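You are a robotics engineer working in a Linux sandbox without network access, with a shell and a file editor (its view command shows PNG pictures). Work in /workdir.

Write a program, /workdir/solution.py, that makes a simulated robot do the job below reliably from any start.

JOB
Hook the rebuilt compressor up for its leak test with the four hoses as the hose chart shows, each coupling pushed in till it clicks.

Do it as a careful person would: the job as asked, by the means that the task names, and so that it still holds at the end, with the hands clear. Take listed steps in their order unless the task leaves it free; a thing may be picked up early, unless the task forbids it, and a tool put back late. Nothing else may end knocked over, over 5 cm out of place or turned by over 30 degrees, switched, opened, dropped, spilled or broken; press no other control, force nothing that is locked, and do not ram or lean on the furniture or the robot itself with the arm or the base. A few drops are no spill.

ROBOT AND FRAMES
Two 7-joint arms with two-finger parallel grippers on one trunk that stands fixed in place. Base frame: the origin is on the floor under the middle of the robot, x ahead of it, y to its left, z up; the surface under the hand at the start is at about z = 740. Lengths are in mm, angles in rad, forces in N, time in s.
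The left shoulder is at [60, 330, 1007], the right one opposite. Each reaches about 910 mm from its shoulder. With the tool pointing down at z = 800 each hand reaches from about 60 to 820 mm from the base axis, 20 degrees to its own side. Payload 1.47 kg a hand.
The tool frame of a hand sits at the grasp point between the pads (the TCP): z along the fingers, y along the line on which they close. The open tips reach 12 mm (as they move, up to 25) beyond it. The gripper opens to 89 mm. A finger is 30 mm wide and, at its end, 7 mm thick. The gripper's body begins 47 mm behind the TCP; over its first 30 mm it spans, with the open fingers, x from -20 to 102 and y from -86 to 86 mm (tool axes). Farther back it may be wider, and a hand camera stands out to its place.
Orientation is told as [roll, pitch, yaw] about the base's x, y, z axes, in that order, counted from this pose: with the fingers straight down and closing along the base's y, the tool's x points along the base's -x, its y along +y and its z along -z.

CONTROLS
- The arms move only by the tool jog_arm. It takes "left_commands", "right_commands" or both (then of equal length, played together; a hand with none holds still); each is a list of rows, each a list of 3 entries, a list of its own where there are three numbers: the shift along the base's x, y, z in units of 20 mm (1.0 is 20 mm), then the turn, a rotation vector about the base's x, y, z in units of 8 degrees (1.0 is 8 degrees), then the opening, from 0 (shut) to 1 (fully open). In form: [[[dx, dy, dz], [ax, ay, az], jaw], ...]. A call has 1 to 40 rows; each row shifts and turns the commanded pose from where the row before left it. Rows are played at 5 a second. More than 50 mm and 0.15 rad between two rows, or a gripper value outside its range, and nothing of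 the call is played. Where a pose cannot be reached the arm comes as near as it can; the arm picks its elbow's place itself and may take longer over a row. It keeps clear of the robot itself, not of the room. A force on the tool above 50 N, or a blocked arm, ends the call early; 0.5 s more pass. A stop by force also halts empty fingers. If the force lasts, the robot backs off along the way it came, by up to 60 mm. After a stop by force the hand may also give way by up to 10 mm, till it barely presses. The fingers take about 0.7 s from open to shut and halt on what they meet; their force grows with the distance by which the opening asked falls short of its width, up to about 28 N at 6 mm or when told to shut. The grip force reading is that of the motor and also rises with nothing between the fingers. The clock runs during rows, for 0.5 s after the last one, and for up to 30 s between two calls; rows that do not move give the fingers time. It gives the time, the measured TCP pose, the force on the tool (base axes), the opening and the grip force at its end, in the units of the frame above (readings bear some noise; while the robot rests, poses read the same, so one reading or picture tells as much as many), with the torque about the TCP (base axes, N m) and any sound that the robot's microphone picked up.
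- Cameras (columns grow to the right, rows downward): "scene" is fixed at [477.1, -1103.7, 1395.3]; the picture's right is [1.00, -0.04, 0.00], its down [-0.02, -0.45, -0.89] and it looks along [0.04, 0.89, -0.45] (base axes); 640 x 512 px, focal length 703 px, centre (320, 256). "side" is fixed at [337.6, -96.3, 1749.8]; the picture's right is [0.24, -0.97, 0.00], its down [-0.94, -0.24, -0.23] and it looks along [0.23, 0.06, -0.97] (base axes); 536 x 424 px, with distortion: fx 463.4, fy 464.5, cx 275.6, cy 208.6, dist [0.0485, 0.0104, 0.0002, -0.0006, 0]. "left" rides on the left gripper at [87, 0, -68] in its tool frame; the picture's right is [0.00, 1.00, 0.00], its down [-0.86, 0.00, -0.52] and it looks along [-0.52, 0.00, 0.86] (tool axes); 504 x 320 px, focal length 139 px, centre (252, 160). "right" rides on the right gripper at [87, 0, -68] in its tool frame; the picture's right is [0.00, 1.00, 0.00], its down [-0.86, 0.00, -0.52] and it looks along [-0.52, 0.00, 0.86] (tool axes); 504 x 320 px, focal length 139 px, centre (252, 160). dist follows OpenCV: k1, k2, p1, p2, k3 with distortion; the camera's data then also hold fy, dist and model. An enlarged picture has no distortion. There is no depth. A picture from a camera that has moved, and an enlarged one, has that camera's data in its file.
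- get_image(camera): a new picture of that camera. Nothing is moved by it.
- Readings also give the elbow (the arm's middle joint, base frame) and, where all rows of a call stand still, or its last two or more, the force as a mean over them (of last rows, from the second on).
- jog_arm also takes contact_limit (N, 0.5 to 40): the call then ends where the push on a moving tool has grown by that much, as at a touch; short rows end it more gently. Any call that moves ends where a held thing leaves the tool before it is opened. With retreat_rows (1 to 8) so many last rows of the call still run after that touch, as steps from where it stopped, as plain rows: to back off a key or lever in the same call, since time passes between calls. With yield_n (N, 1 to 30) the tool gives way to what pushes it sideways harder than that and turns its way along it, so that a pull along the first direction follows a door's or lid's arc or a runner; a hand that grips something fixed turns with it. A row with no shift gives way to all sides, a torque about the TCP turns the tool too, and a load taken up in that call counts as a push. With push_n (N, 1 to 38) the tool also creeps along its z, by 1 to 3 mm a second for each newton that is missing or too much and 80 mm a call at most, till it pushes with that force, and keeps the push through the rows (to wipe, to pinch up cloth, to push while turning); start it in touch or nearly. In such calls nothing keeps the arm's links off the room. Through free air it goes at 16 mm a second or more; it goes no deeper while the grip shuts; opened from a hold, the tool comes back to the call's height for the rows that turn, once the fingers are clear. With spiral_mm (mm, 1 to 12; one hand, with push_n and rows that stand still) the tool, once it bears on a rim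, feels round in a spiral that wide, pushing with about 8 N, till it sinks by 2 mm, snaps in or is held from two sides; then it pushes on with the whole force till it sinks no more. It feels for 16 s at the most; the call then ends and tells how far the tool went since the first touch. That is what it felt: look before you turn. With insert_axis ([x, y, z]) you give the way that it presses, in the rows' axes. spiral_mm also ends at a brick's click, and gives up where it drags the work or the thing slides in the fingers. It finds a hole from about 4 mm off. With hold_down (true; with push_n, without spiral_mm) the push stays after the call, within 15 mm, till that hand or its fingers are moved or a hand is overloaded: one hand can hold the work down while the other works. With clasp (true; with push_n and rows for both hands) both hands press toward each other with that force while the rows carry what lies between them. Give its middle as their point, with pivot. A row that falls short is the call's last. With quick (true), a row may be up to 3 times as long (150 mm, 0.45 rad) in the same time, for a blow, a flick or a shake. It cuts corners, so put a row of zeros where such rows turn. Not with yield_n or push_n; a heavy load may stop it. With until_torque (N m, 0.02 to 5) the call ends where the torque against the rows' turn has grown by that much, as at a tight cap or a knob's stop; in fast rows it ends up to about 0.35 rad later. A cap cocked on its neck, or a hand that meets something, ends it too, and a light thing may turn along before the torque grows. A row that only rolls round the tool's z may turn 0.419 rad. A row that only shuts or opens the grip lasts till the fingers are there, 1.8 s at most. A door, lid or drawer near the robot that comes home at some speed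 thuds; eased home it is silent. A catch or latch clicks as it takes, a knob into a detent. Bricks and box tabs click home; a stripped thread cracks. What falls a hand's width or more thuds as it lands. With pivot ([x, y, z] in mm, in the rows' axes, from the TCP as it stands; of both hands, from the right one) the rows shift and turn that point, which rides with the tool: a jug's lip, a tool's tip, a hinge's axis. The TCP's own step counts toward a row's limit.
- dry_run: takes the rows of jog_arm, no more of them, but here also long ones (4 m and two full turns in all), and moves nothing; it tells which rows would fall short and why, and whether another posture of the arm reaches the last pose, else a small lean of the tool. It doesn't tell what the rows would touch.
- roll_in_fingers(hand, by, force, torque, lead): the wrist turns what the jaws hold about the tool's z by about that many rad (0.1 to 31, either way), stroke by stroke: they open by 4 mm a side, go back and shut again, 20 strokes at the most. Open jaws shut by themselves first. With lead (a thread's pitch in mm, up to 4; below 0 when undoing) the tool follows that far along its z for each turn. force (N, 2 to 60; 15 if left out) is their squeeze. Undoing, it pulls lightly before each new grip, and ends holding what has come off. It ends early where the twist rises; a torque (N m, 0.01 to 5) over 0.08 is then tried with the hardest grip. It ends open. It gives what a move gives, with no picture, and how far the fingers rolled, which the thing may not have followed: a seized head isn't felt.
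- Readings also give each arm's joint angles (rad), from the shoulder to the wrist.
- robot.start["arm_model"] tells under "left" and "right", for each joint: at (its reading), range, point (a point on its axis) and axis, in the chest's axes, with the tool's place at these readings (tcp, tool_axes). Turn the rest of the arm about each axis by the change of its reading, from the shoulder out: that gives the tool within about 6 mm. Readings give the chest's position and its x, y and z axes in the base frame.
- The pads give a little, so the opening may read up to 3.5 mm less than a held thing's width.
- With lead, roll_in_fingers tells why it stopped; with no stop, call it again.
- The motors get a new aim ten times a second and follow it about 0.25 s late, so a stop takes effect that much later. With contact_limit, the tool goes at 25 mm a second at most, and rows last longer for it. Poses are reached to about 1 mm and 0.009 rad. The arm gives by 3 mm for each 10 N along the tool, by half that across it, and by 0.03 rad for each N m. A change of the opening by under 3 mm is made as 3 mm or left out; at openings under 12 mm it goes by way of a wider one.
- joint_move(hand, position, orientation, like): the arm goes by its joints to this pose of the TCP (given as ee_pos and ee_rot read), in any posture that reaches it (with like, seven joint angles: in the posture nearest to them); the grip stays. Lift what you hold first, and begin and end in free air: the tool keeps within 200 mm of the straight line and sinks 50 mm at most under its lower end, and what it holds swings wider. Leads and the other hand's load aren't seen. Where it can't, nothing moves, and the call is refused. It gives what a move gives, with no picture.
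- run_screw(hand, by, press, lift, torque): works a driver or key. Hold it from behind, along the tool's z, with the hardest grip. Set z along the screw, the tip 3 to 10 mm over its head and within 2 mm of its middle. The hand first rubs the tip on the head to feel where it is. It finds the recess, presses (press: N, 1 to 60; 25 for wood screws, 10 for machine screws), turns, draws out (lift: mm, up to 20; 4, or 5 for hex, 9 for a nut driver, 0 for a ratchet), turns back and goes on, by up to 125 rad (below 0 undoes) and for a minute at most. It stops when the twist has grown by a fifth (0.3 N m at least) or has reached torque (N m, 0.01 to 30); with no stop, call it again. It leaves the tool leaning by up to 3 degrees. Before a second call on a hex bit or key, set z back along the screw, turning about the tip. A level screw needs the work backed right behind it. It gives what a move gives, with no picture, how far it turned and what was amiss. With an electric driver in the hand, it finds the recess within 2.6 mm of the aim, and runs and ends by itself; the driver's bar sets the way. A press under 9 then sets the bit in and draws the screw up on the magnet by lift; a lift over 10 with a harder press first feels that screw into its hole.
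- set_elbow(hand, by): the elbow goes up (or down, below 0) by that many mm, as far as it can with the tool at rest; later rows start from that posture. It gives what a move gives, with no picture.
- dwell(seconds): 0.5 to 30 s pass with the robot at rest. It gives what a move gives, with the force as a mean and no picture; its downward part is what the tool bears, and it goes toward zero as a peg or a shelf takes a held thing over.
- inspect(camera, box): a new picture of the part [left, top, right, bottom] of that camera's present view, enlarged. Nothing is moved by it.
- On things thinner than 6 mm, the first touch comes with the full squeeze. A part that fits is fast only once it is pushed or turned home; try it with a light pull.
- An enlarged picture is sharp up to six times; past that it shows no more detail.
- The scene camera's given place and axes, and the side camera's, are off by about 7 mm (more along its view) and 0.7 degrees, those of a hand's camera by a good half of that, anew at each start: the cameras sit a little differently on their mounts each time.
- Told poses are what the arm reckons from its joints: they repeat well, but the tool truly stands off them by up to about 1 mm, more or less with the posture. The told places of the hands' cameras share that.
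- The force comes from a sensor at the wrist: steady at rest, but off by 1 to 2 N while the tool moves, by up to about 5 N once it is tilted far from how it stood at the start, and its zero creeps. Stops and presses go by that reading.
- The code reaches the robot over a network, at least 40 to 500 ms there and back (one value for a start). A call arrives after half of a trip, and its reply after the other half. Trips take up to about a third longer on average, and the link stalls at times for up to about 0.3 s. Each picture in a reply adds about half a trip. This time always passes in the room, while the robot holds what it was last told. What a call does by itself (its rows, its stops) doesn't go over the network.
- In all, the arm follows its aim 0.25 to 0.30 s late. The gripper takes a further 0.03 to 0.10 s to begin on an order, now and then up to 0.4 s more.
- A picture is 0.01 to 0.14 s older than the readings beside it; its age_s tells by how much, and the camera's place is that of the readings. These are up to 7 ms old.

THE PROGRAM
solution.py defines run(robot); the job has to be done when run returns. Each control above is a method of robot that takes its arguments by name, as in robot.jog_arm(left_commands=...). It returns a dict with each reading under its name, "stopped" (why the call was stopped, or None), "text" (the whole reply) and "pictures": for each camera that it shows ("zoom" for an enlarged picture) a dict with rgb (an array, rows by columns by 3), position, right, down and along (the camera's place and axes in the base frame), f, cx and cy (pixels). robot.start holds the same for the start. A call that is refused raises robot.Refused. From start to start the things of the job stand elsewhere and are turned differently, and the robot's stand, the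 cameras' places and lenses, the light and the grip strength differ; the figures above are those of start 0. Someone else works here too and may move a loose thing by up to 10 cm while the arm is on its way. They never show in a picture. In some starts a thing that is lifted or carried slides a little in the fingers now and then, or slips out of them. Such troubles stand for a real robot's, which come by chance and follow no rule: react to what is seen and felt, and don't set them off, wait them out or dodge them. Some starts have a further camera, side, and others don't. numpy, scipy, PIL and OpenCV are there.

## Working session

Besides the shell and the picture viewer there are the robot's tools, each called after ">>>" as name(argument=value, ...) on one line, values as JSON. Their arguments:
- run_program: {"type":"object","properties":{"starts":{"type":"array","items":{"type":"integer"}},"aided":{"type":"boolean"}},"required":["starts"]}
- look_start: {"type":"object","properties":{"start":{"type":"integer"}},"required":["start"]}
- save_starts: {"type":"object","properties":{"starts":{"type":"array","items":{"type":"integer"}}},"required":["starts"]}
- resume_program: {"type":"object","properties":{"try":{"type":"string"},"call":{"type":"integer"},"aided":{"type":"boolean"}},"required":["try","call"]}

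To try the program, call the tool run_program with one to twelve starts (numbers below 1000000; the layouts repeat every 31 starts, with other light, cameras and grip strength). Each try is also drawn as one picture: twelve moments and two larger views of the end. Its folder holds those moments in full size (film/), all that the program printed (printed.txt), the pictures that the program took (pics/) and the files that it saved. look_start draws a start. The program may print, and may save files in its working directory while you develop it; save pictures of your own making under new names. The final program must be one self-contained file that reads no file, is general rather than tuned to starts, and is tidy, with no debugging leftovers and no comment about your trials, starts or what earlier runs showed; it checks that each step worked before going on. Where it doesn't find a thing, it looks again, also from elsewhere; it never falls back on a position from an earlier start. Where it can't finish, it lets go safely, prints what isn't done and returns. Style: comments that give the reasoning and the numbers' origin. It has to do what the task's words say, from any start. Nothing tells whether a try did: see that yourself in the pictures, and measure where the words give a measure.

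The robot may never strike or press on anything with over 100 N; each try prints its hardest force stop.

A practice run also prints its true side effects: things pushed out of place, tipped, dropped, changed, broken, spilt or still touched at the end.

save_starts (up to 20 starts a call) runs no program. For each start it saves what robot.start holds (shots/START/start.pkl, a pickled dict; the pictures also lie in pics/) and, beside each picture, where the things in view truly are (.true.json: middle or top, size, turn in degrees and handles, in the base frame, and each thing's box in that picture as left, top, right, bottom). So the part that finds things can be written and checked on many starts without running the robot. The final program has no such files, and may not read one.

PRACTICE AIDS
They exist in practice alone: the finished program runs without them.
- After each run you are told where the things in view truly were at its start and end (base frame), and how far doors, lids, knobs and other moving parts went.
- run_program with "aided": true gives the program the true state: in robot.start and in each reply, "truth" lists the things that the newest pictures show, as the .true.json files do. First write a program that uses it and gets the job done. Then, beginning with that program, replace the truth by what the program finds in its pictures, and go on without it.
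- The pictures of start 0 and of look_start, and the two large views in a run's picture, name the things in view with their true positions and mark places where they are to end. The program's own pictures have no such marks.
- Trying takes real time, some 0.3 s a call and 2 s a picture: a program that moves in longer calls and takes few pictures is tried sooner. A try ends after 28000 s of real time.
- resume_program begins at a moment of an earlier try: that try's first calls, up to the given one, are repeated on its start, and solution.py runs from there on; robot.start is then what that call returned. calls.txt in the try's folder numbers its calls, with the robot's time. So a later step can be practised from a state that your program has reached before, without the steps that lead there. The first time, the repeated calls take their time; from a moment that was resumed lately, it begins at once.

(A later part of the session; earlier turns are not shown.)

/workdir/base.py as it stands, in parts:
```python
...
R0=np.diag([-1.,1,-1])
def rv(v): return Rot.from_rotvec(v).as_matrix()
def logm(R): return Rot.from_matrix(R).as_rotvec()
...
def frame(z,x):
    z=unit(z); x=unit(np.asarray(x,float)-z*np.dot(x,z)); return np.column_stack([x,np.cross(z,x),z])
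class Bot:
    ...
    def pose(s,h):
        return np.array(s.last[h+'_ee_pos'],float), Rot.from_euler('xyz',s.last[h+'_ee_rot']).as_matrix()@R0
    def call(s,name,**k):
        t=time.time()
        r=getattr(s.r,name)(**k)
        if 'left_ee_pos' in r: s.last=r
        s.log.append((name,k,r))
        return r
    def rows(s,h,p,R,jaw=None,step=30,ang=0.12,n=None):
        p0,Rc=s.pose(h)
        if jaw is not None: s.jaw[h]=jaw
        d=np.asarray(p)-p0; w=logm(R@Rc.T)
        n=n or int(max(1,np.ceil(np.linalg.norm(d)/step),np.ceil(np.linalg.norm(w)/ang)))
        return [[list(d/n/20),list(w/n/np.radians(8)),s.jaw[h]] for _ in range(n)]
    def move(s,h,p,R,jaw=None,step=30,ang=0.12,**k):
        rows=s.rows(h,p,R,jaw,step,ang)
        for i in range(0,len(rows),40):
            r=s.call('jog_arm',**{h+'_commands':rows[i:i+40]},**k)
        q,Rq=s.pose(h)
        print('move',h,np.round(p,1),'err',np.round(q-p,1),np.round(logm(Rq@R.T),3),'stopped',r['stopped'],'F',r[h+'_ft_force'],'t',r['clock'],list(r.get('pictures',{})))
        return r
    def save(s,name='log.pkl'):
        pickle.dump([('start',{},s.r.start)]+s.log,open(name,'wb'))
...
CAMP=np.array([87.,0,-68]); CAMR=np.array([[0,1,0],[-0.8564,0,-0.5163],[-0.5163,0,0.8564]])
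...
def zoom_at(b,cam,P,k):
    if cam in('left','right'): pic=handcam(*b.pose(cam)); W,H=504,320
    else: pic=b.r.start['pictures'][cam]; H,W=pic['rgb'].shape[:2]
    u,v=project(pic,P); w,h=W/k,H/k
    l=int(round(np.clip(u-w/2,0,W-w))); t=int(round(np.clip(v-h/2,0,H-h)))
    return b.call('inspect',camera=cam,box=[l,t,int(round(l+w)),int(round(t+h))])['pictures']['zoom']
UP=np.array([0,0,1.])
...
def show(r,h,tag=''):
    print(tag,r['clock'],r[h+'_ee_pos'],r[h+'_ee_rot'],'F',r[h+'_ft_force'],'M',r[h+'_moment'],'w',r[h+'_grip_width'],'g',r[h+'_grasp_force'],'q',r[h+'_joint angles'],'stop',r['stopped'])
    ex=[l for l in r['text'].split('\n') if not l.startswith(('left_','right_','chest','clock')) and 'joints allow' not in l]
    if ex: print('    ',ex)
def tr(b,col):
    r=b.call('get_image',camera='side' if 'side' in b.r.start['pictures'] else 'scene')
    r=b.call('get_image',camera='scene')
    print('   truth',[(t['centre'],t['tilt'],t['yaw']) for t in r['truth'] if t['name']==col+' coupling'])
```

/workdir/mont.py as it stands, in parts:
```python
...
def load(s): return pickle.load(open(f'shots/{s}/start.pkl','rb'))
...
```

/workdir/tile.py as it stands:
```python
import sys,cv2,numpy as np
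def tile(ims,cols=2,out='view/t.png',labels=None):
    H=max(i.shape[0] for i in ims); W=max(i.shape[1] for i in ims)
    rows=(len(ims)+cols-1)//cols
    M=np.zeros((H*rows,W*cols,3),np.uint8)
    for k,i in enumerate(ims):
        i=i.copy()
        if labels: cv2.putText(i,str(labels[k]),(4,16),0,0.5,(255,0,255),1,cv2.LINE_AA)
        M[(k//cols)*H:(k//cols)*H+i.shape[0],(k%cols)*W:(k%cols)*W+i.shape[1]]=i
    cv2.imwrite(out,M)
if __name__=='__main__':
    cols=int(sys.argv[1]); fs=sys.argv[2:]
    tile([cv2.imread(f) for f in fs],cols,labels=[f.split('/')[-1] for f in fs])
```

View /workdir/view/t.png

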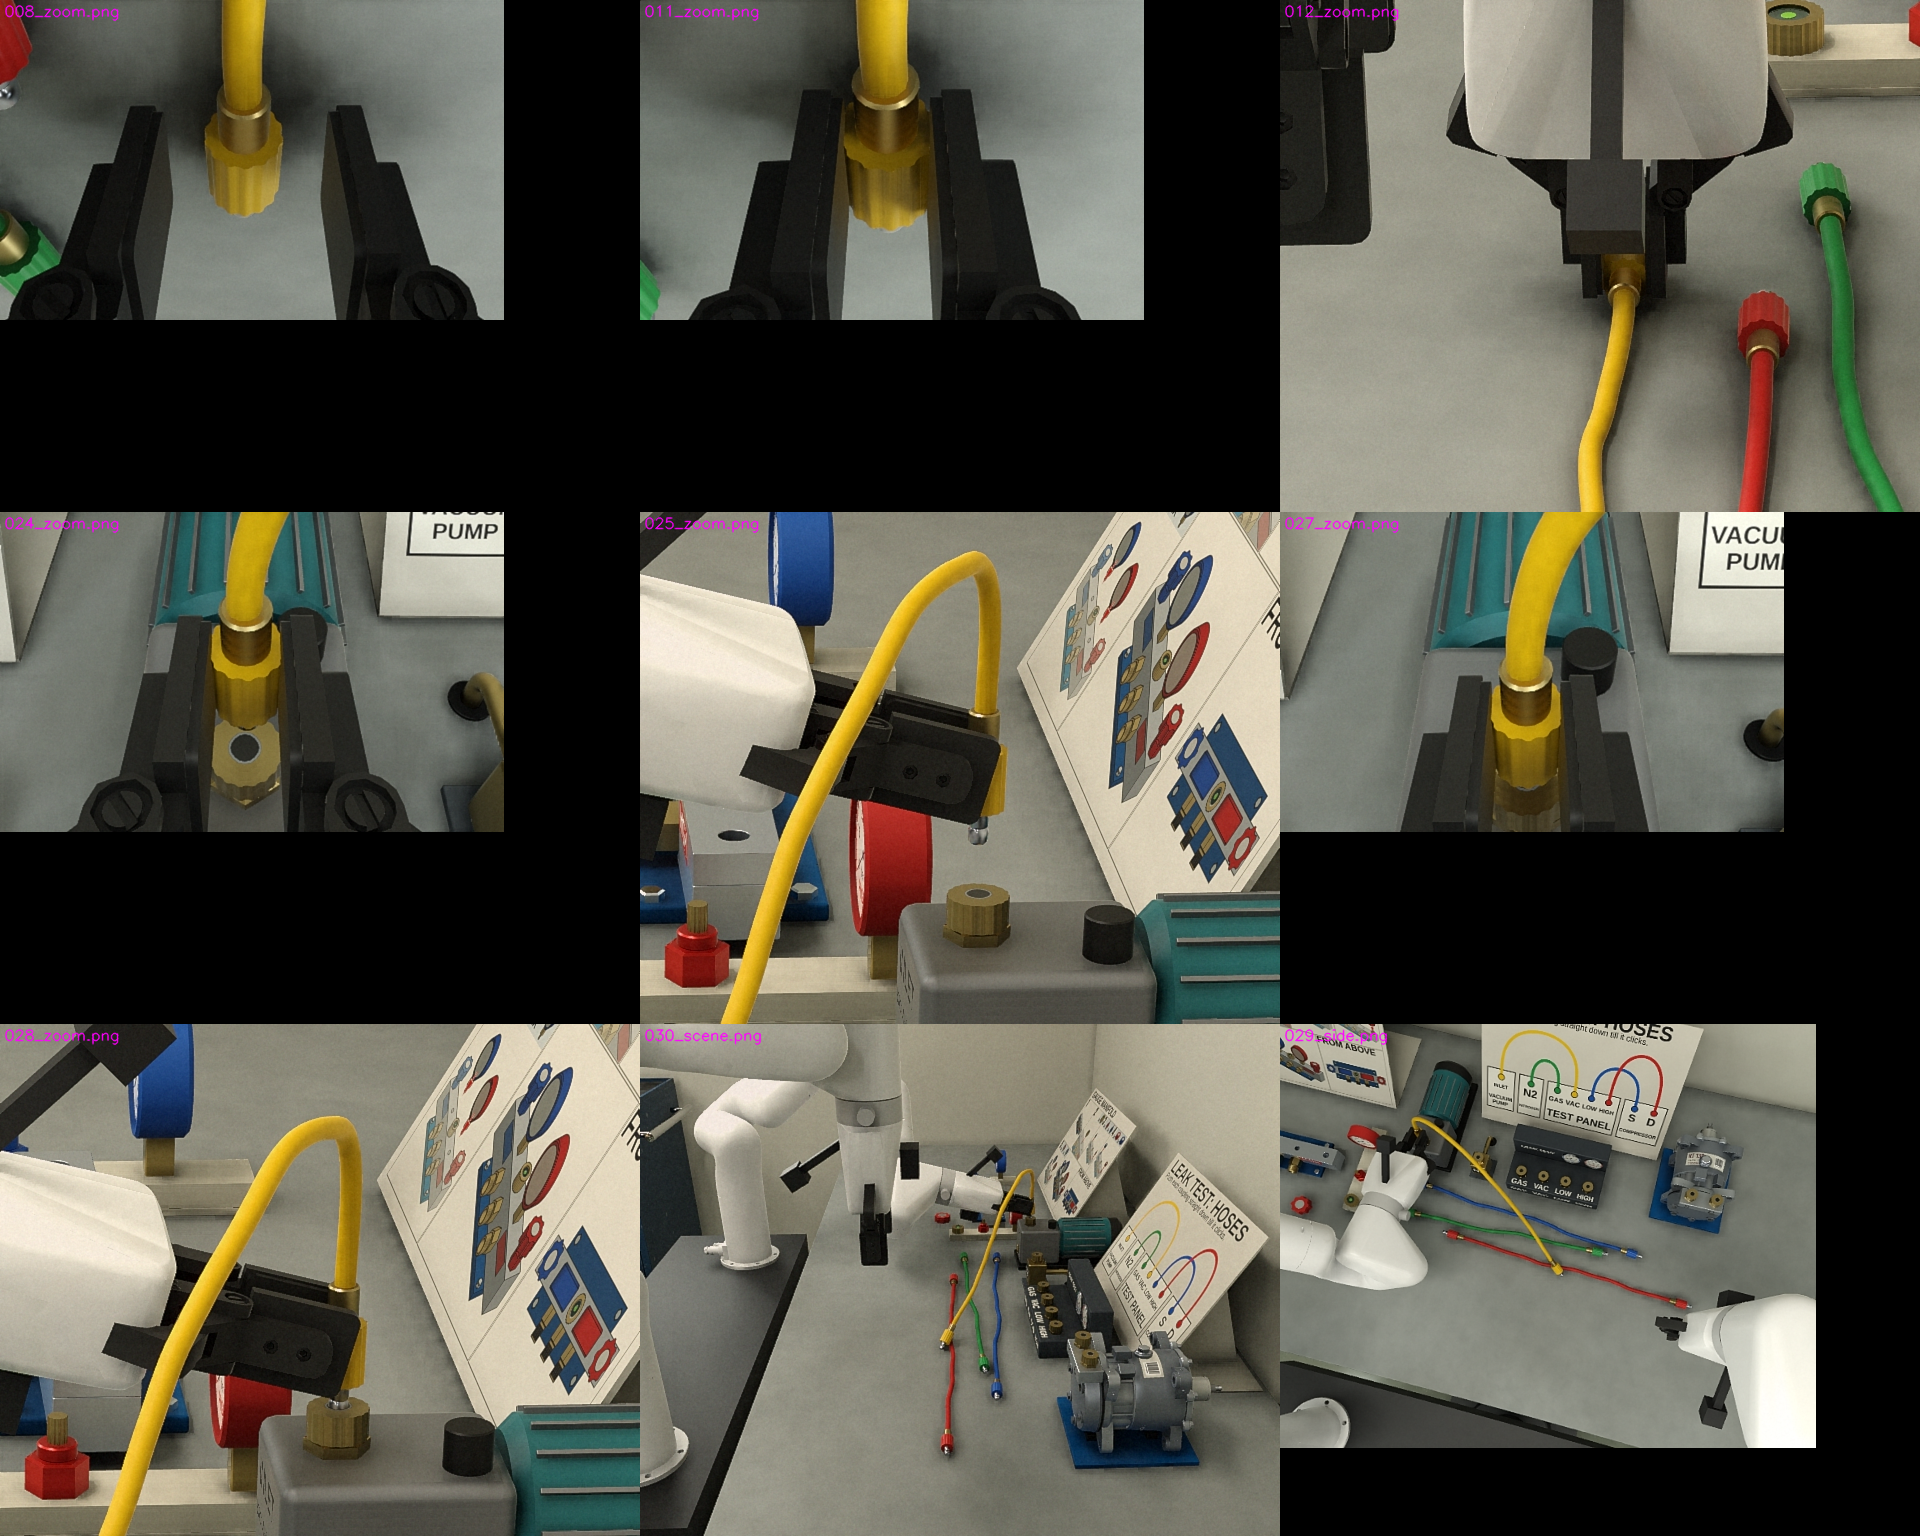

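```bash
cd /workdir; tail -3 runs/006_start0/calls.txt; cat base.py > solution.py; cat >> solution.py <<'EOF'
def run(robot):
    b=Bot(robot); h='left'; b.jaw[h]=0
    b.call('dwell',seconds=0.5)
    S=np.array([674.6,285,844])
    for i in range(16):
        r=b.call('jog_arm',left_commands=[[[0,0,-1/20],[0,0,0],0],[[0,0,0],[0,0,0],0],[[0,0,0],[0,0,0],0]]); show(r,h,i)
        if 'click' in r['text'] or r[h+'_ft_force'][2]>38: break
    zoom_at(b,'scene',S,6); zoom_at(b,h,S,5); tr(b,'yellow')
    for i in range(3):
        r=b.call('jog_arm',left_commands=[[[0,0,-1/20],[0,0,0],0],[[0,0,0],[0,0,0],0],[[0,0,0],[0,0,0],0]]); show(r,h,i)
        if r[h+'_ft_force'][2]>30: break
    for i in range(10):
        r=b.call('jog_arm',left_commands=[[[0,0,1/20],[0,0,0],0],[[0,0,0],[0,0,0],0],[[0,0,0],[0,0,0],0]]); show(r,h,i)
        if r[h+'_ft_force'][2]<-3: break
    b.jaw[h]=0.35
    r=b.call('jog_arm',left_commands=[[[0,0,0],[0,0,0],0.35]]*3); show(r,h,'open')
    p,R=b.pose(h)
    b.move(h,p-R[:,2]*60,R); zoom_at(b,'scene',S,6); tr(b,'yellow')
    b.call('dwell',seconds=5); tr(b,'yellow')
    b.save()
EOF
```

```text
26 25.6 s inspect
27 26.0 s get_image
28 26.3 s get_image
```

>>> resume_program(try="runs/006_start0", call=24, aided=true)

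```text
start 0: the program crashed; ended at 47 s after 17 calls; force stops 0; side effects: lk yellow hose b is still touched; picture: runs/007_start0/film.png
truly, at the start (base frame, mm): green hose middle [541.0, 84.0, 745.0]; green coupling middle [549.0, -128.0, 748.0], turned 16.0 degrees; green coupling middle [534.0, 297.0, 748.0], turned -164.0 degrees; yellow hose middle [446.0, -28.0, 745.0]; yellow coupling middle [431.0, -295.0, 748.0], turned 13.0 degrees; yellow coupling middle [461.0, 240.0, 748.0], turned -162.0 degrees; blue hose middle [584.0, 45.0, 745.0]; blue coupling middle [605.0, 292.0, 748.0], turned -167.0 degrees; blue coupling middle [564.0, -202.0, 748.0], turned 9.0 degrees; red hose middle [496.0, -68.0, 745.0]; red coupling middle [508.0, 189.0, 748.0], turned -165.0 degrees; red coupling middle [484.0, -325.0, 748.0], turned 12.0 degrees; sight glass middle [525.0, 425.0, 758.0], turned -90.0 degrees; high-side valve middle [585.0, 425.0, 766.0], turned -90.0 degrees; high-side gauge middle [660.0, 425.0, 792.0], turned -90.0 degrees; high-side handwheel middle [490.0, 535.0, 748.0], turned 90.0 degrees
truly, at the end (base frame, mm): green hose middle [541.0, 84.0, 745.0]; green coupling middle [549.0, -128.0, 748.0], turned 16.0 degrees; green coupling middle [534.0, 297.0, 748.0], turned -164.0 degrees; yellow hose middle [597.0, 126.0, 898.0]; yellow coupling middle [489.0, -51.0, 757.0], turned 136.0 degrees; yellow coupling middle [675.0, 285.0, 861.0], turned -180.0 degrees; blue hose middle [584.0, 45.0, 745.0]; blue coupling middle [605.0, 292.0, 748.0], turned -167.0 degrees; blue coupling middle [564.0, -202.0, 748.0], turned 9.0 degrees; red hose middle [496.0, -68.0, 745.0]; red coupling middle [508.0, 189.0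, 748.0], turned 178.0 degrees; red coupling middle [484.0, -325.0, 748.0], turned -3.0 degrees; high-side gauge middle [660.0, 425.0, 792.0], turned -90.0 degrees; high-side valve middle [585.0, 425.0, 766.0], turned -90.0 degrees; sight glass middle [525.0, 425.0, 758.0], turned -90.0 degrees; high-side handwheel middle [490.0, 535.0, 748.0], turned 90.0 degrees
512, -1.012, -2.241, 2.32, 0.143, -1.321, -0.75] stop None
5 34.1 [651.5, 285.1, 873.4] [0.007, 1.321, -3.129] F [1.4, 0.3, 7.1] M [0.17, -0.21, 0.26] w 16.5 g 28.2 q [2.512, -1.012, -2.243, 2.32, 0.143, -1.321, -0.75] stop None
6 35.5 [651.8, 285.3, 873.2] [0.003, 1.319, -3.133] F [-0.9, 0.7, 8.4] M [0.18, -0.18, 0.27] w 16.5 g 28.3 q [2.513, -1.014, -2.243, 2.318, 0.143, -1.321, -0.75] stop None
7 36.8 [651.6, 285.3, 870.5] [0.005, 1.319, -3.131] F [1.4, 0.6, 6.7] M [0.17, -0.21, 0.26] w 16.5 g 27.6 q [2.515, -1.021, -2.248, 2.314, 0.136, -1.325, -0.75] stop None
8 38.1 [651.6, 285.3, 870.4] [0.005, 1.321, -3.131] F [1.3, 0.6, 7.2] M [0.17, -0.21, 0.26] w 16.5 g 28.0 q [2.515, -1.023, -2.248, 2.314, 0.136, -1.326, -0.75] stop None
9 39.4 [651.5, 285.3, 870.4] [0.004, 1.323, -3.133] F [0.6, 0.9, 8.9] M [0.17, -0.2, 0.26] w 16.5 g 28.2 q [2.515, -1.025, -2.25, 2.314, 0.133, -1.328, -0.75] stop None
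10 40.7 [651.5, 285.2, 870.2] [0.0, 1.323, -3.134] F [-2.2, 1.4, 10.5] M [0.18, -0.2, 0.27] w 16.5 g 27.8 q [2.517, -1.025, -2.25, 2.313, 0.133, -1.328, -0.752] stop None
11 42.0 [651.5, 285.2, 869.7] [0.0, 1.325, -3.136] F [-2.8, 1.6, 11.9] M [0.19, -0.22, 0.28] w 16.5 g 27.8 q [2.517, -1.028, -2.251, 2.313, 0.131, -1.332, -0.752] stop None
12 43.4 [651.4, 285.3, 869.5] [0.005, 1.327, -3.133] F [-3.0, 0.8, 13.2] M [0.16, -0.23, 0.25] w 16.5 g 27.6 q [2.515, -1.03, -2.251, 2.313, 0.124, -1.332, -0.75] stop None
13 44.7 [651.4, 285.2, 869.2] [-0.002, 1.328, -3.138] F [-3.7, 2.1, 14.7] M [0.19, -0.27, 0.26] w 16.5 g 27.9 q [2.519, -1.033, -2.253, 2.311, 0.124, -1.337, -0.752] stop None
14 46.0 [651.4, 285.2, 869.2] [-0.002, 1.328, -3.138] F [-3.7, 2.1, 14.8] M [0.2, -0.25, 0.26] w 16.5 g 28.4 q [2.519, -1.033, -2.253, 2.311, 0.124, -1.337, -0.752] stop None
15 47.3 [651.3, 285.1, 869.1] [0.003, 1.332, -3.133] F [-4.1, 1.3, 16.2] M [0.16, -0.28, 0.23] w 16.5 g 27.9 q [2.519, -1.035, -2.255, 2.309, 0.119, -1.339, -0.75] stop None
Traceback (most recent call last):
  File "solution.py", line 79, in run
    zoom_at(b,'scene',S,6); zoom_at(b,h,S,5); tr(b,'yellow')
    ~~~~~~~^^^^^^^^^^^^^^^
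  File "solution.py", line 51, in zoom_at
    else: pic=b.r.start['pictures'][cam]; H,W=pic['rgb'].shape[:2]
              ~~~~~~~~~~~~~~~~~~~~~^^^^^
KeyError: 'scene'
```

```bash
cd /workdir; head -6 runs/007_start0/printed.txt | cut -c1-130; python3 - <<'EOF'
s=open('base.py').read()
s=s.replace("else: pic=b.r.start['pictures'][cam]; H,W=pic['rgb'].shape[:2]","""else:
        if not hasattr(b,'fixed'): b.fixed={}
        if cam not in b.fixed: b.fixed[cam]=b.call('get_image',camera=cam)['pictures'][cam]
        pic=b.fixed[cam]; H,W=pic['rgb'].shape[:2]""")
s=s.replace(",'q',r[h+'_joint angles'],'stop',r['stopped'])",")")
s=s.replace("'stopped',r['stopped'],'F'","'stopped',(r['stopped'] or '')[:60],'F'")
open('base.py','w').write(s)
EOF
cat base.py > solution.py; cat >> solution.py <<'EOF'
def run(robot):
    b=Bot(robot); h='left'; b.jaw[h]=0
    b.call('dwell',seconds=0.5)
    S=np.array([674.6,285,844])
    zoom_at(b,'scene',S,6)
    for i in range(12):
        r=b.call('jog_arm',left_commands=[[[0,0,-2/20],[0,0,0],0],[[0,0,0],[0,0,0],0],[[0,0,0],[0,0,0],0]]); show(r,h,i)
        if 'click' in r['text'] or r[h+'_ft_force'][2]>40: break
    zoom_at(b,'scene',S,6); zoom_at(b,h,S,5); tr(b,'yellow')
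    for i in range(10):
        r=b.call('jog_arm',left_commands=[[[0,0,3/20],[0,0,0],0],[[0,0,0],[0,0,0],0],[[0,0,0],[0,0,0],0]]); show(r,h,i)
        if r[h+'_ft_force'][2]<-2: break
    b.jaw[h]=0.35
    r=b.call('jog_arm',left_commands=[[[0,0,0],[0,0,0],0.35]]*3); show(r,h,'open')
    p,R=b.pose(h)
    b.move(h,p-R[:,2]*60,R); zoom_at(b,'scene',S,6); tr(b,'yellow')
    b.call('dwell',seconds=5); tr(b,'yellow')
    b.save()
EOF
```

```text
0 27.6 [651.8, 285.4, 874.6] [0.009, 1.311, -3.129] F [2.6, 0.0, 0.7] M [0.15, -0.1, 0.23] w 16.5 g 28.2 q [2.508, -1.0, -2.236, 2
1 28.9 [651.8, 285.3, 874.5] [0.007, 1.312, -3.129] F [2.2, 0.1, 2.3] M [0.16, -0.15, 0.24] w 16.5 g 27.8 q [2.508, -1.004, -2.238
2 30.2 [651.7, 285.3, 874.4] [0.007, 1.316, -3.13] F [1.9, 0.1, 3.7] M [0.16, -0.18, 0.26] w 16.5 g 27.8 q [2.51, -1.005, -2.239, 
3 31.5 [651.8, 285.3, 874.0] [0.007, 1.318, -3.13] F [1.9, 0.2, 4.9] M [0.16, -0.19, 0.26] w 16.5 g 27.6 q [2.51, -1.009, -2.239, 
4 32.8 [651.7, 285.3, 873.5] [0.007, 1.32, -3.129] F [1.2, 0.3, 6.5] M [0.16, -0.21, 0.26] w 16.5 g 27.5 q [2.512, -1.012, -2.241,
5 34.1 [651.5, 285.1, 873.4] [0.007, 1.321, -3.129] F [1.4, 0.3, 7.1] M [0.17, -0.21, 0.26] w 16.5 g 28.2 q [2.512, -1.012, -2.243
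```

>>> resume_program(try="runs/007_start0", call=41, aided=true)

```text
start 0: the program ran to its end; ended at 88 s after 36 calls; force stops 0; side effects: none; picture: runs/008_start0/film.png
truly, at the start (base frame, mm): green hose middle [541.0, 84.0, 745.0]; green coupling middle [549.0, -128.0, 748.0], turned 16.0 degrees; green coupling middle [534.0, 297.0, 748.0], turned -164.0 degrees; yellow hose middle [446.0, -28.0, 745.0]; yellow coupling middle [431.0, -295.0, 748.0], turned 13.0 degrees; yellow coupling middle [461.0, 240.0, 748.0], turned -162.0 degrees; blue hose middle [584.0, 45.0, 745.0]; blue coupling middle [605.0, 292.0, 748.0], turned -167.0 degrees; blue coupling middle [564.0, -202.0, 748.0], turned 9.0 degrees; red hose middle [496.0, -68.0, 745.0]; red coupling middle [508.0, 189.0, 748.0], turned -165.0 degrees; red coupling middle [484.0, -325.0, 748.0], turned 12.0 degrees; sight glass middle [525.0, 425.0, 758.0], turned -90.0 degrees; high-side valve middle [585.0, 425.0, 766.0], turned -90.0 degrees; high-side gauge middle [660.0, 425.0, 792.0], turned -90.0 degrees; high-side handwheel middle [490.0, 535.0, 748.0], turned 90.0 degrees
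truly, at the end (base frame, mm): green hose middle [541.0, 84.0, 745.0]; green coupling middle [549.0, -128.0, 748.0], turned 16.0 degrees; green coupling middle [534.0, 297.0, 748.0], turned -164.0 degrees; yellow hose middle [604.0, 123.0, 895.0]; yellow coupling middle [491.0, -52.0, 756.0], turned 136.0 degrees; yellow coupling middle [675.0, 285.0, 856.0], turned -180.0 degrees; blue hose middle [584.0, 45.0, 745.0]; blue coupling middle [605.0, 292.0, 748.0], turned -167.0 degrees; blue coupling middle [564.0, -202.0, 748.0], turned 9.0 degrees; red hose middle [496.0, -68.0, 745.0]; red coupling middle [508.0, 189.0, 748.0], turned 178.0 degrees; red coupling middle [484.0, -325.0, 748.0], turned -3.0 degrees; high-side gauge middle [660.0, 425.0, 792.0], turned -90.0 degrees; high-side valve middle [585.0, 425.0, 766.0], turned -90.0 degrees; sight glass middle [525.0, 425.0, 758.0], turned -90.0 degrees; high-side handwheel middle [490.0, 535.0, 748.0], turned 90.0 degrees
.342, -3.133] F [-6.5, 1.9, 23.5] M [0.19, -0.34, 0.27] w 16.5 g 28.2
3 54.4 [651.1, 285.2, 864.3] [-0.009, 1.341, 3.138] F [-5.3, 1.5, 21.7] M [0.27, -0.34, 0.26] w 16.5 g 28.1
     ['heard: snap']
4 55.7 [651.1, 285.2, 864.3] [-0.014, 1.342, 3.135] F [-6.5, 1.6, 23.9] M [0.29, -0.3, 0.29] w 16.5 g 27.5
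5 57.0 [651.0, 285.2, 864.2] [-0.009, 1.346, 3.138] F [-7.5, 2.1, 27.0] M [0.28, -0.3, 0.3] w 16.5 g 28.8
6 58.3 [650.9, 285.2, 864.1] [-0.005, 1.349, -3.14] F [-8.5, 2.4, 30.0] M [0.24, -0.39, 0.28] w 16.5 g 27.9
7 59.6 [650.8, 285.3, 864.0] [-0.002, 1.354, -3.138] F [-9.3, 2.6, 33.4] M [0.21, -0.43, 0.27] w 16.5 g 28.6
8 60.9 [650.7, 285.3, 863.9] [-0.002, 1.36, -3.138] F [-10.1, 3.0, 36.3] M [0.24, -0.48, 0.26] w 16.5 g 28.0
9 62.3 [650.6, 285.2, 863.8] [-0.002, 1.365, -3.138] F [-10.9, 3.1, 39.2] M [0.25, -0.54, 0.29] w 16.5 g 28.1
10 63.6 [650.9, 284.9, 863.6] [-0.004, 1.366, -3.138] F [-11.7, 3.5, 42.6] M [0.22, -0.5, 0.25] w 16.5 g 27.7
   truth [([486.0, -50.0, 757.0], 53, 134.0), ([674.0, 285.0, 856.0], 2, -180.0)]
0 66.1 [650.9, 284.9, 863.7] [-0.002, 1.365, -3.136] F [-10.1, 3.0, 37.7] M [0.22, -0.59, 0.27] w 16.5 g 27.9
1 67.4 [651.1, 284.9, 863.8] [-0.003, 1.36, -3.138] F [-8.8, 2.9, 33.4] M [0.2, -0.51, 0.19] w 16.5 g 27.7
2 68.7 [651.2, 284.9, 864.0] [-0.005, 1.351, -3.14] F [-6.6, 2.0, 28.6] M [0.16, -0.53, 0.18] w 16.5 g 27.9
3 70.0 [651.4, 284.9, 864.1] [-0.007, 1.347, 3.142] F [-6.4, 2.1, 25.2] M [0.26, -0.41, 0.21] w 16.5 g 27.9
4 71.3 [651.2, 285.0, 864.4] [-0.008, 1.34, 3.14] F [-4.4, 1.5, 20.6] M [0.16, -0.32, 0.12] w 16.5 g 28.3
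5 72.6 [651.4, 285.0, 864.5] [-0.009, 1.333, 3.14] F [-3.7, 0.5, 16.5] M [0.27, -0.3, 0.33] w 16.5 g 27.7
6 73.9 [651.6, 285.0, 864.7] [-0.007, 1.327, 3.139] F [-2.3, 0.2, 12.3] M [0.26, -0.27, 0.32] w 16.5 g 28.2
7 75.2 [651.7, 285.1, 864.8] [-0.005, 1.322, 3.142] F [1.5, -0.6, 7.2] M [0.26, -0.25, 0.32] w 16.5 g 27.5
8 76.6 [651.8, 285.1, 864.7] [-0.004, 1.316, -3.141] F [3.2, -1.3, 2.5] M [0.24, -0.16, 0.29] w 16.5 g 27.8
9 77.9 [652.0, 285.1, 864.9] [0.0, 1.309, -3.138] F [4.9, -2.2, -2.2] M [0.22, -0.12, 0.29] w 16.5 g 27.9
open 79.8 [652.0, 285.1, 864.9] [-0.005, 1.309, 3.138] F [1.0, -1.9, -0.1] M [0.06, 0.03, 0.22] w 31.4 g 0.1
move left [594.  285.  880.4] err [-1.1 -0.   2.1] [-0.001  0.     0.   ] stopped  F [1.1, -1.6, -0.2] t 81.0 []
   truth [([491.0, -52.0, 756.0], 55, 136.0), ([675.0, 285.0, 856.0], 1, -180.0)]
   truth [([491.0, -52.0, 756.0], 55, 136.0), ([675.0, 285.0, 856.0], 1, -180.0)]
```

```bash
cd /workdir; R=runs/008_start0; head -4 $R/printed.txt | cut -c1-130; Z=($R/pics/*zoom.png); S=($R/pics/*scene.png); python3 tile.py 2 ${Z[-4]} ${Z[-3]} ${Z[-1]} ${S[-1]}
```

```text
0 50.4 [651.2, 285.2, 868.7] [-0.001, 1.335, -3.136] F [-5.1, 2.2, 19.1] M [0.2, -0.31, 0.29] w 16.5 g 28.2
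1 51.7 [651.3, 285.1, 868.2] [0.003, 1.339, -3.133] F [-5.6, 1.5, 20.6] M [0.18, -0.35, 0.27] w 16.5 g 27.9
2 53.0 [651.1, 285.2, 867.8] [0.003, 1.342, -3.133] F [-6.5, 1.9, 23.5] M [0.19, -0.34, 0.27] w 16.5 g 28.2
3 54.4 [651.1, 285.2, 864.3] [-0.009, 1.341, 3.138] F [-5.3, 1.5, 21.7] M [0.27, -0.34, 0.26] w 16.5 g 28.1
```

View /workdir/view/t.png

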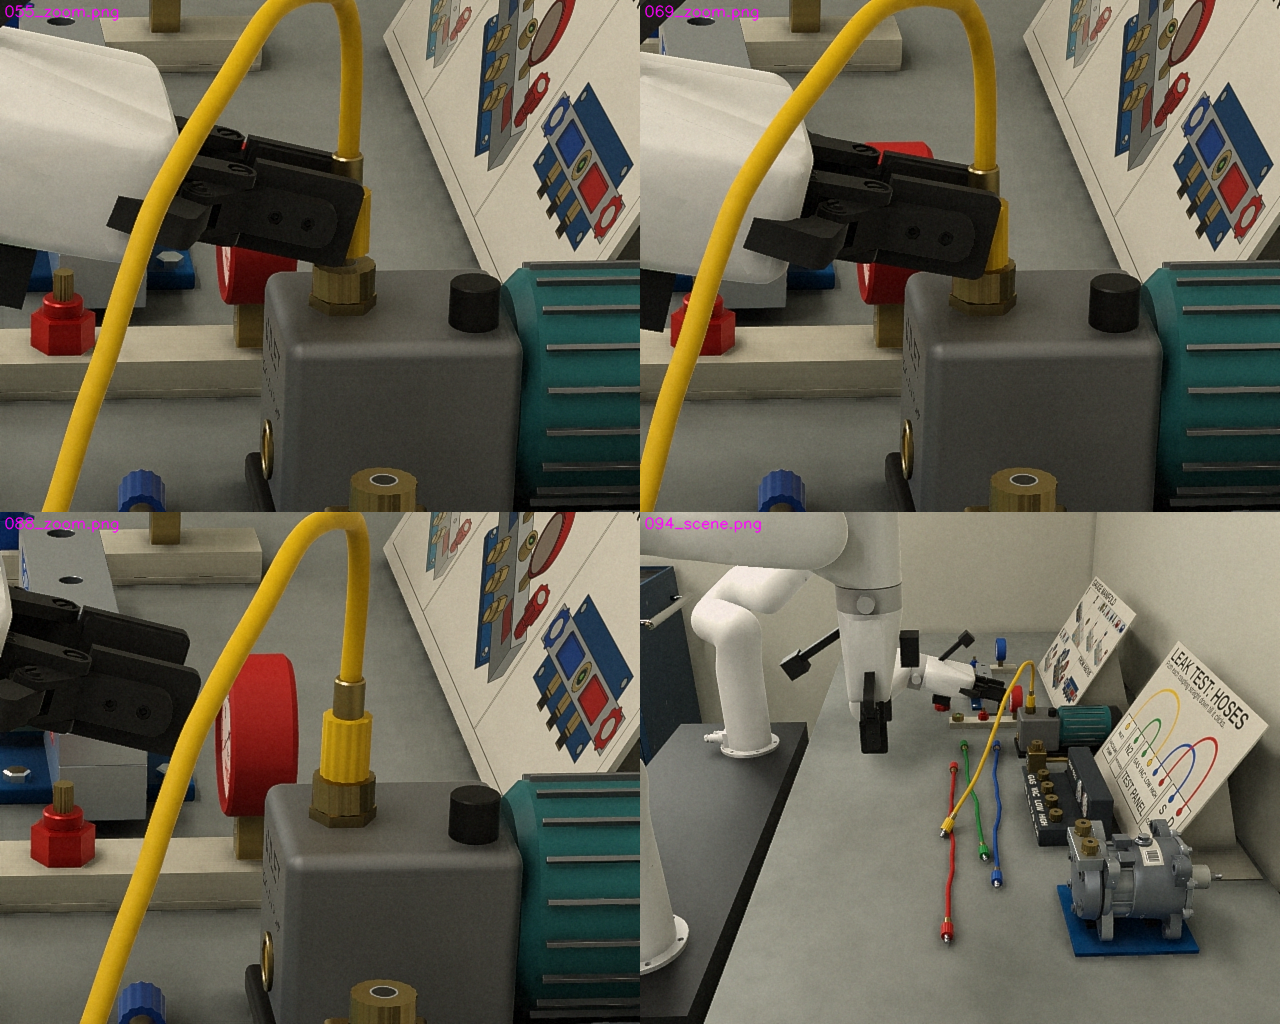

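```bash
cd /workdir; cat > kin.py <<'EOF'
from base import *
class Arm:
    def __init__(s,start,h):
        m=start['arm_model'][h]; C=np.array(start['chest axes']).T; o=np.array(start['chest position'])
        s.q0=np.array(m['at']); s.lim=np.array(m['range'])
        s.pts=np.array(m['point'])@C.T+o; s.ax=np.array(m['axis'])@C.T; s.ax/=np.linalg.norm(s.ax,axis=1)[:,None]
        s.tcp=C@m['tcp']+o; s.R=C@np.array(m['tool_axes']).T
    def fk(s,q):
        R=np.eye(3); t=np.zeros(3); P=[];A=[]
        for p,a,d in zip(s.pts,s.ax,q-s.q0):
            P.append(R@p+t); A.append(R@a)
            K=np.array([[0,-a[2],a[1]],[a[2],0,-a[0]],[-a[1],a[0],0]]); Q=np.eye(3)+np.sin(d)*K+(1-np.cos(d))*K@K
            t=t+R@(p-Q@p); R=R@Q
        return R@s.tcp+t,R@s.R,np.array(P),np.array(A)
    def ik(s,p,R,q,n=60):
        q=np.array(q,float)
        for i in range(n):
            x,Q,P,A=s.fk(q); e=np.r_[(p-x)/300,logm(R@Q.T)]
            if np.abs(e).max()<1e-4: return q
            J=np.vstack([np.cross(A,x-P).T/300,A.T])
            dq=J.T@np.linalg.solve(J@J.T+1e-3*np.eye(6),e); dq*=min(1,0.4/np.abs(dq).max())
            q=np.clip(q+dq,s.lim[:,0],s.lim[:,1])
        return None
if __name__=='__main__':
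    np.set_printoptions(suppress=True,precision=2,linewidth=170)
    st=pickle.load(open('shots/0/start.pkl','rb'))
    A=Arm(st,'left')
    x,R,P,_=A.fk(np.array([2.51,-1.004,-2.241,2.323,0.148,-1.311,-0.752])); print(x,'\n',R,'\n',P)
    rng=np.random.default_rng(0)
    for S,yaw,th in (([675,-25,792],0,20),([675,-25,792],-25,20),([675,170,811],0,20),([675,170,811],-20,20)):
        t=np.radians(th); R=rv([0,0,np.radians(yaw)])@frame([np.cos(t),0,-np.sin(t)],UP); p=np.array(S)+[0,0,14]-R@[0,0,21]
        sols=[A.ik(p,R,rng.uniform(A.lim[:,0],A.lim[:,1])) for i in range(150)]
        sols=[q for q in sols if q is not None]
        out=[]
        for q in sols:
            P=A.fk(q)[2]
            if P[3,2]>950: out.append(np.r_[q,P[3],P[4]])
        out=np.array(out); out=out[np.lexsort((out[:,8],out[:,5]>0))]
        print(S,yaw,th,len(sols)); print(out[::max(1,len(out)//9)])
EOF
python3 kin.py
```

```text
[651.6  285.12 873.67] 
 [[ 0.25  0.    0.97]
 [-0.   -1.    0.  ]
 [ 0.97 -0.   -0.25]] 
 [[  59.77  330.12 1006.9 ]
 [  59.77  330.12 1006.9 ]
 [ 259.17  476.16 1164.18]
 [ 297.64  453.28 1136.66]
 [ 398.84  232.98  882.66]
 [ 398.84  232.98  882.66]
 [ 506.73  284.9   911.76]]
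[675, -25, 792] 0 20 88
[[   1.63    1.52   -1.31    1.91   -0.34   -0.27    1.86   91.82   34.23 1008.71  430.79   47.75  918.1 ]
 [   1.59    1.43   -1.06    1.86    0.65   -0.28    0.82  100.81   35.79 1023.16  405.6    30.48  848.91]
 [  -1.6    -1.39    2.18    1.79    0.99   -0.32    0.43  111.34   37.94 1030.64  399.74    6.73  832.8 ]
 [   1.55    1.5    -1.32    1.44   -2.48   -0.17   -2.3   118.36   38.46 1016.05  440.66  -81.56  945.27]
 [  -1.61   -1.32    1.9     1.62   -1.91   -0.01   -3.05  119.59   44.03 1063.17  449.22  -31.57  968.74]
 [   1.54    1.32   -1.24    1.62   -1.91   -0.01   -3.05  119.58   44.04 1063.14  449.22  -31.57  968.74]
 [   0.4     1.26    0.69    1.46    0.77   -1.26   -0.85  314.66  185.46 1058.75  406.16  -81.97  850.43]
 [   1.44    1.1    -1.01    1.68   -1.9     0.2     2.99  140.58   65.32 1116.14  449.04  -13.84  968.23]
 [   1.24    0.89   -0.7     1.73   -1.98    0.44    2.83  174.54  102.03 1159.81  448.05   -1.61  965.54]
 [   0.06    0.91    0.76    1.84   -2.39    1.14    2.31  311.51  279.62 1157.44  440.82   31.17  945.68]]
[675, -25, 792] -25 20 59
[[   1.42    1.59   -1.3     1.93   -0.13   -0.93    1.51  154.86   48.79  987.02  477.62  150.69  893.58]
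 [  -1.9    -1.23    2.23    1.95   -0.01   -0.9     0.91  192.97   72.41 1073.49  457.93  142.53  854.01]
 [  -2.01   -1.13    2.4     1.95    0.04   -0.9     0.7   211.11   90.19 1097.03  449.55  134.06  843.03]
 [  -2.18   -1.02    2.64    1.94    0.09   -0.92    0.42  236.9   119.32 1119.96  438.59  119.57  832.54]
 [  -2.62   -0.95   -3.05    1.92    0.18   -0.96   -0.13  290.6   192.42 1134.76  419.46   83.44  826.85]
 [  -2.77   -0.97   -2.86    1.91    0.2    -0.98   -0.3   306.68  218.02 1129.61  414.87   71.3   829.51]
 [   0.05    1.14    0.73    1.89    0.22   -1.04   -0.74  339.59  279.89 1095.01  407.91   43.28  844.73]
 [   2.99   -1.39   -2.06    1.86    0.2    -1.1    -1.15  355.98  327.29 1035.8   407.99   23.04  868.41]
 [   1.11    0.8    -0.6     1.83   -3.04    0.56   -2.76  193.8   129.32 1180.95  456.92   45.74  963.97]
 [  -2.73   -0.68   -3.      1.86   -2.95    0.63    2.93  262.38  233.77 1202.5   476.73   85.22  967.38]
 [  -0.64    1.72    1.37    1.94   -3.02    0.89    1.46  321.73  460.19  951.67  476.1   151.    889.53]]
[675, 170, 811] 0 20 65
[[   1.46    1.6    -1.36    2.28   -0.18   -0.84    1.7   144.37   45.5   986.45  426.61  245.33  925.63]
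 [  -1.9    -1.13    2.19    2.28    0.22   -0.85    0.87  189.98   80.92 1104.56  406.62  228.12  870.7 ]
 [  -2.03   -1.01    2.36    2.26    0.32   -0.89    0.63  210.37  105.99 1132.11  402.31  214.59  858.88]
 [   0.41    0.81    0.05    2.18    0.49   -1.1    -0.11  285.94  228.83 1171.74  397.53  161.26  845.74]
 [   3.05   -0.96   -2.5     2.13    0.46   -1.27   -0.56  325.85  321.99 1140.03  401.39  129.42  856.31]
 [   1.65    1.55   -1.29    2.05    2.96    0.4    -1.4    86.48   33.79  999.37  419.     95.1   904.7 ]
 [  -1.7    -1.01    2.03    2.06   -2.91    0.42   -2.35  140.35   78.08 1143.19  441.57  115.94  966.78]
 [   0.64    0.48   -0.29    2.15   -2.66    0.69    3.02  214.42  234.8  1242.65  449.13  179.15  987.49]
 [  -3.05   -0.47   -2.88    2.18   -2.65    0.8     2.78  236.66  300.02 1244.38  447.67  196.56  983.5 ]]
[675, 170, 811] -20 20 48
[[  -2.23   -1.09    2.25    2.2    -0.22   -1.23    0.81  260.79  137.47 1112.12  440.52  313.91  867.47]
 [   0.4     0.81   -0.26    2.23   -0.2    -1.14    0.22  292.61  246.42 1172.31  420.26  280.1   846.94]
 [  -3.05   -0.79   -3.04    2.24   -0.17   -1.1    -0.06  303.08  303.44 1176.25  412.62  260.73  845.39]
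 [  -0.03    0.8     0.24    2.25   -0.15   -1.09   -0.17  306.23  325.72 1173.69  410.09  252.89  846.28]
 [  -0.34    0.9     0.6     2.26   -0.09   -1.06   -0.48  312.2   386.84 1154.03  404.8   230.64  853.51]
 [   2.6    -1.05   -2.28    2.26   -0.03   -1.05   -0.78  313.38  435.51 1121.64  402.88  212.3   865.8 ]
 [   2.42   -1.31   -2.02    2.26    0.06   -1.05   -1.17  308.57  484.36 1060.71  405.11  193.7   888.99]
 [  -1.51   -1.72    1.79    2.26    3.03    1.01   -1.44   93.79   39.56  952.03  409.5   186.52  907.08]
 [   1.45    1.13   -1.2     2.23    2.94    0.92   -2.01  142.53   65.68 1115.53  425.32  187.64  946.86]
 [   0.73    0.51   -0.5     2.19    2.93    0.76   -2.79  213.06  227.49 1240.46  452.43  223.05  983.61]
 [  -0.14    0.48    0.36    2.17    2.98    0.69    3.05  239.82  336.97 1243.79  465.11  253.47  987.73]]
```

```bash
cd /workdir; sed -n 17,25p runs/006_start0/calls.txt | tr '\n' ';'; cat base.py > solution.py; cat >> solution.py <<'EOF'
def run(robot):
    b=Bot(robot); h='left'; b.jaw[h]=0
    b.call('dwell',seconds=0.5)
    p0,R=b.pose(h); p0=np.array([651.8,285.2,886.])
    still=[[[0,0,0],[0,0,0],0]]
    for off in ([0,1],[0,1.5],[0,2],[0,3],[1.5,0],[2.5,0],[-1.5,0],[-2.5,0]):
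        p=p0+[*off,0]
        for k in range(2): b.call('jog_arm',left_commands=b.rows(h,p,R)+still)
        q=b.pose(h)[0]
        r=b.call('jog_arm',left_commands=[[[0,0,-0.1],[0,0,0],0]]*12,contact_limit=4)
        print(off,np.round(q-p0,1),'->',r[h+'_ee_pos'],r[h+'_ft_force'],bool(r['stopped']))
        b.call('jog_arm',left_commands=b.rows(h,b.pose(h)[0]+[0,0,14],R))
    p=p0+[2.5,-2.5,-1]
    for k in range(2): b.call('jog_arm',left_commands=b.rows(h,p,R)+still)
    r=b.call('jog_arm',left_commands=still*5,push_n=36,spiral_mm=5,insert_axis=[0,0,-1]); show(r,h); print({k:v for k,v in r.items() if not k.startswith(('left_','right_','chest','text','truth'))})
    r=b.call('dwell',seconds=1); show(r,h)
    tr(b,'yellow')
    r=b.call('jog_arm',left_commands=still*5,push_n=38,insert_axis=[0,0,-1]); show(r,h)
    r=b.call('dwell',seconds=1); show(r,h)
    tr(b,'yellow')
    b.save()
EOF
```

```text
17 19.1 s get_image;18 19.4 s get_image;19 21.0 s jog_arm;20 21.2 s get_image;21 21.5 s get_image;22 21.8 s inspect;23 22.1 s inspect;24 25.1 s jog_arm;25 25.3 s inspect;
```

>>> resume_program(try="runs/006_start0", call=21, aided=true)

```text
start 0: the program ran to its end; ended at 82 s after 43 calls; force stops 0; side effects: lk yellow hose b is still touched; picture: runs/009_start0/film.png
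truly, at the start (base frame, mm): green hose middle [541.0, 84.0, 745.0]; green coupling middle [549.0, -128.0, 748.0], turned 16.0 degrees; green coupling middle [534.0, 297.0, 748.0], turned -164.0 degrees; yellow hose middle [446.0, -28.0, 745.0]; yellow coupling middle [431.0, -295.0, 748.0], turned 13.0 degrees; yellow coupling middle [461.0, 240.0, 748.0], turned -162.0 degrees; blue hose middle [584.0, 45.0, 745.0]; blue coupling middle [605.0, 292.0, 748.0], turned -167.0 degrees; blue coupling middle [564.0, -202.0, 748.0], turned 9.0 degrees; red hose middle [496.0, -68.0, 745.0]; red coupling middle [508.0, 189.0, 748.0], turned -165.0 degrees; red coupling middle [484.0, -325.0, 748.0], turned 12.0 degrees; sight glass middle [525.0, 425.0, 758.0], turned -90.0 degrees; high-side valve middle [585.0, 425.0, 766.0], turned -90.0 degrees; high-side gauge middle [660.0, 425.0, 792.0], turned -90.0 degrees; high-side handwheel middle [490.0, 535.0, 748.0], turned 90.0 degrees
truly, at the end (base frame, mm): green hose middle [541.0, 84.0, 745.0]; green coupling middle [549.0, -128.0, 748.0], turned 16.0 degrees; green coupling middle [534.0, 297.0, 748.0], turned -164.0 degrees; yellow hose middle [594.0, 127.0, 900.0]; yellow coupling middle [490.0, -51.0, 757.0], turned 138.0 degrees; yellow coupling middle [674.0, 285.0, 860.0], turned 180.0 degrees; blue hose middle [584.0, 45.0, 745.0]; blue coupling middle [605.0, 292.0, 748.0], turned -167.0 degrees; blue coupling middle [564.0, -202.0, 748.0], turned 9.0 degrees; red hose middle [496.0, -68.0, 745.0]; red coupling middle [508.0, 189.0, 748.0], turned 178.0 degrees; red coupling middle [484.0, -325.0, 748.0], turned -3.0 degrees; high-side gauge middle [660.0, 425.0, 792.0], turned -90.0 degrees; high-side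 valve middle [585.0, 425.0, 766.0], turned -90.0 degrees; sight glass middle [525.0, 425.0, 758.0], turned -90.0 degrees; high-side handwheel middle [490.0, 535.0, 748.0], turned 90.0 degrees
[0, 1] [ 0.1  0.7 -0.1] -> [652.0, 285.7, 875.4] [1.0, -3.5, -1.1] True
[0, 1.5] [-0.6  1.9  0.9] -> [651.8, 285.5, 874.2] [1.3, -3.8, -0.4] True
[0, 2] [0.5 2.2 0.3] -> [652.0, 285.6, 875.8] [1.0, -3.7, -0.2] True
[0, 3] [ 0.1  3.3 -1. ] -> [652.2, 287.9, 877.3] [1.2, -1.5, -0.1] True
[1.5, 0] [ 2.5 -0.5  0. ] -> [653.7, 284.8, 877.2] [-0.7, -1.6, 0.1] True
[2.5, 0] [2.5 0.6 0. ] -> [654.2, 285.1, 877.5] [1.3, -1.6, 0.1] True
[-1.5, 0] [-1.2  0.  -0.1] -> [651.5, 285.4, 874.4] [1.4, -1.5, -0.3] True
[-2.5, 0] [-3.2 -0.5  0.2] -> [648.8, 285.4, 877.3] [1.2, -1.7, -0.1] True
 75.8 [649.8, 285.5, 862.2] [0.082, 1.508, -3.058] F [-1.5, -1.5, 1.9] M [0.05, -0.02, 0.25] w 16.5 g 28.1
     ['the left tool went since the first touch: [-4.4, 3.1, -15.0]', 'stopped in row 5 (left hand): it sank and bears again, or is held from two sides; the commanded pose is now the measured one']
{'stopped': 'stopped in row 5 (left hand): it sank and bears again, or is held from two sides; the commanded pose is now the measured one', 'clock': 75.8, "left joints allow a turn about the tool's z of": [2.793, -4.712], 'the left tool went since the first touch': [-4.4, 3.1, -15.0], 'stopped in row 5 (left hand)': 'it sank and bears again, or is held from two sides; the commanded pose is now the measured one', 'pictures': {}}
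 77.5 [649.8, 285.5, 862.2] [0.079, 1.506, -3.061] F [-2.3, -1.4, 2.2] M [0.06, 0.01, 0.24] w 16.5 g 27.7
   truth [([490.0, -51.0, 757.0], 52, 138.0), ([674.0, 285.0, 860.0], 3, 180.0)]
 79.7 [649.8, 285.5, 861.4] [0.166, 1.537, -2.97] F [-3.1, -1.3, 3.0] M [0.04, 0.01, 0.2] w 16.5 g 27.7
     ['the left forearm leant on something, up to 34 N', 'hardest press of base, trunk or arm so far: 31 N', 'stops so far: 1', 'stopped in row 5 (left hand): the arm was blocked (forearm on something outside); the commanded pose is now the measured one']
 81.4 [649.8, 285.5, 861.4] [0.154, 1.538, -2.983] F [-2.5, -1.5, 2.5] M [0.04, 0.0, 0.23] w 16.5 g 28.0
     ['hardest press of base, trunk or arm so far: 31 N', 'stops so far: 1']
   truth [([490.0, -51.0, 757.0], 52, 138.0), ([674.0, 285.0, 860.0], 3, 180.0)]
```

```bash
cd /workdir; python3 - <<'EOF'
import pickle
print([(s,pickle.load(open(f'shots/{s}/start.pkl','rb'))['left_joint angles'][6],pickle.load(open(f'shots/{s}/start.pkl','rb'))['right_joint angles'][6]) for s in range(31)])
EOF
cat base.py > solution.py; cat >> solution.py <<'EOF'
def Rlook(beta,yaw=0):
    t=np.radians(beta); return rv([0,0,np.radians(yaw)])@frame([np.sin(t),0,-np.cos(t)],[np.cos(t),0,np.sin(t)])
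def run(robot):
    import io,contextlib
    b=Bot(robot); out=[]
    def mv(h,p,R):
        with contextlib.redirect_stdout(io.StringIO()): r=b.move(h,p,R,step=45,ang=0.14)
        q,Rq=b.pose(h)
        if np.linalg.norm(q-p)>3 or r['stopped'] or 'leant' in r['text']: print('short',h,p,q,r['text'][-300:])
    def look(h,cam,R,tag,tgt=None,k=2):
        mv(h,np.array(cam)-R@CAMP,R); r=b.call('dwell',seconds=0.5)
        pic=b.call('inspect',camera=h,box=[126,25,378,185])['pictures']['zoom'] if tgt is None else zoom_at(b,h,tgt,k)
        out.append(dict(tag=tag,hand=h,pic=pic,q=r[h+'_joint angles'],pose=b.pose(h)))
    for h,s in (('left',1),('right',-1)): mv(h,np.array([430,340*s,1080.]),R0)
    for h,s in (('left',1),('right',-1)):
        mv(h,np.array([430,340*s,1080.]),rv([0,0,s*np.pi/2])@R0); mv(h,np.array([430,340*s,1080.]),Rlook(10))
    for h,s in (('left',1),('right',-1)):
        look(h,[530,20+350*s,1140],Rlook(10),'survey')
        look(h,[530,20+115*s,1140],Rlook(10),'survey')
        if s>0: look(h,[670,250,1100],Rlook(25),'top',[700,250,830],2.2)
        else: look(h,[670,-270,1140],Rlook(25),'top',[700,-270,890],2.2)
        look(h,[670,20,1060],Rlook(25),'top',[700,20,792],2.2)
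        look(h,[640,20-60*s,1040],Rlook(10,-70*s),'yaw',[700,20+20*s,792],2.2)
        look(h,[520,20+30*s,1020],Rlook(70),'ins',[700,20+30*s,792],2.2)
        mv(h,np.array([430,20+30*s,1060.]),Rlook(40))
        mv(h,np.array([430,400*s,1080.]),Rlook(10))
    pickle.dump(out,open('views.pkl','wb'))
EOF
```

```text
[(0, -2.71, -2.431), (1, -2.522, -2.44), (2, -2.705, -2.454), (3, -2.363, -2.601), (4, -2.693, -2.454), (5, -2.525, -2.45), (6, -2.417, -2.339), (7, -2.506, -2.468), (8, 2.866, -2.574), (9, -2.684, -2.354), (10, -2.423, -2.435), (11, -2.695, -2.429), (12, -2.73, -2.44), (13, -2.416, -2.625), (14, -2.688, -2.433), (15, -2.66, -2.436), (16, -2.534, -2.625), (17, -2.604, -2.452), (18, -2.429, -2.41), (19, -2.712, -2.417), (20, -2.71, -2.417), (21, -2.812, -2.466), (22, -2.424, -2.428), (23, -2.494, -2.438), (24, -2.468, -2.684), (25, -2.431, -2.615), (26, -2.431, -2.421), (27, -2.368, -2.459), (28, -2.697, -2.44), (29, -2.454, -2.428), (30, -2.663, -2.431)]
```

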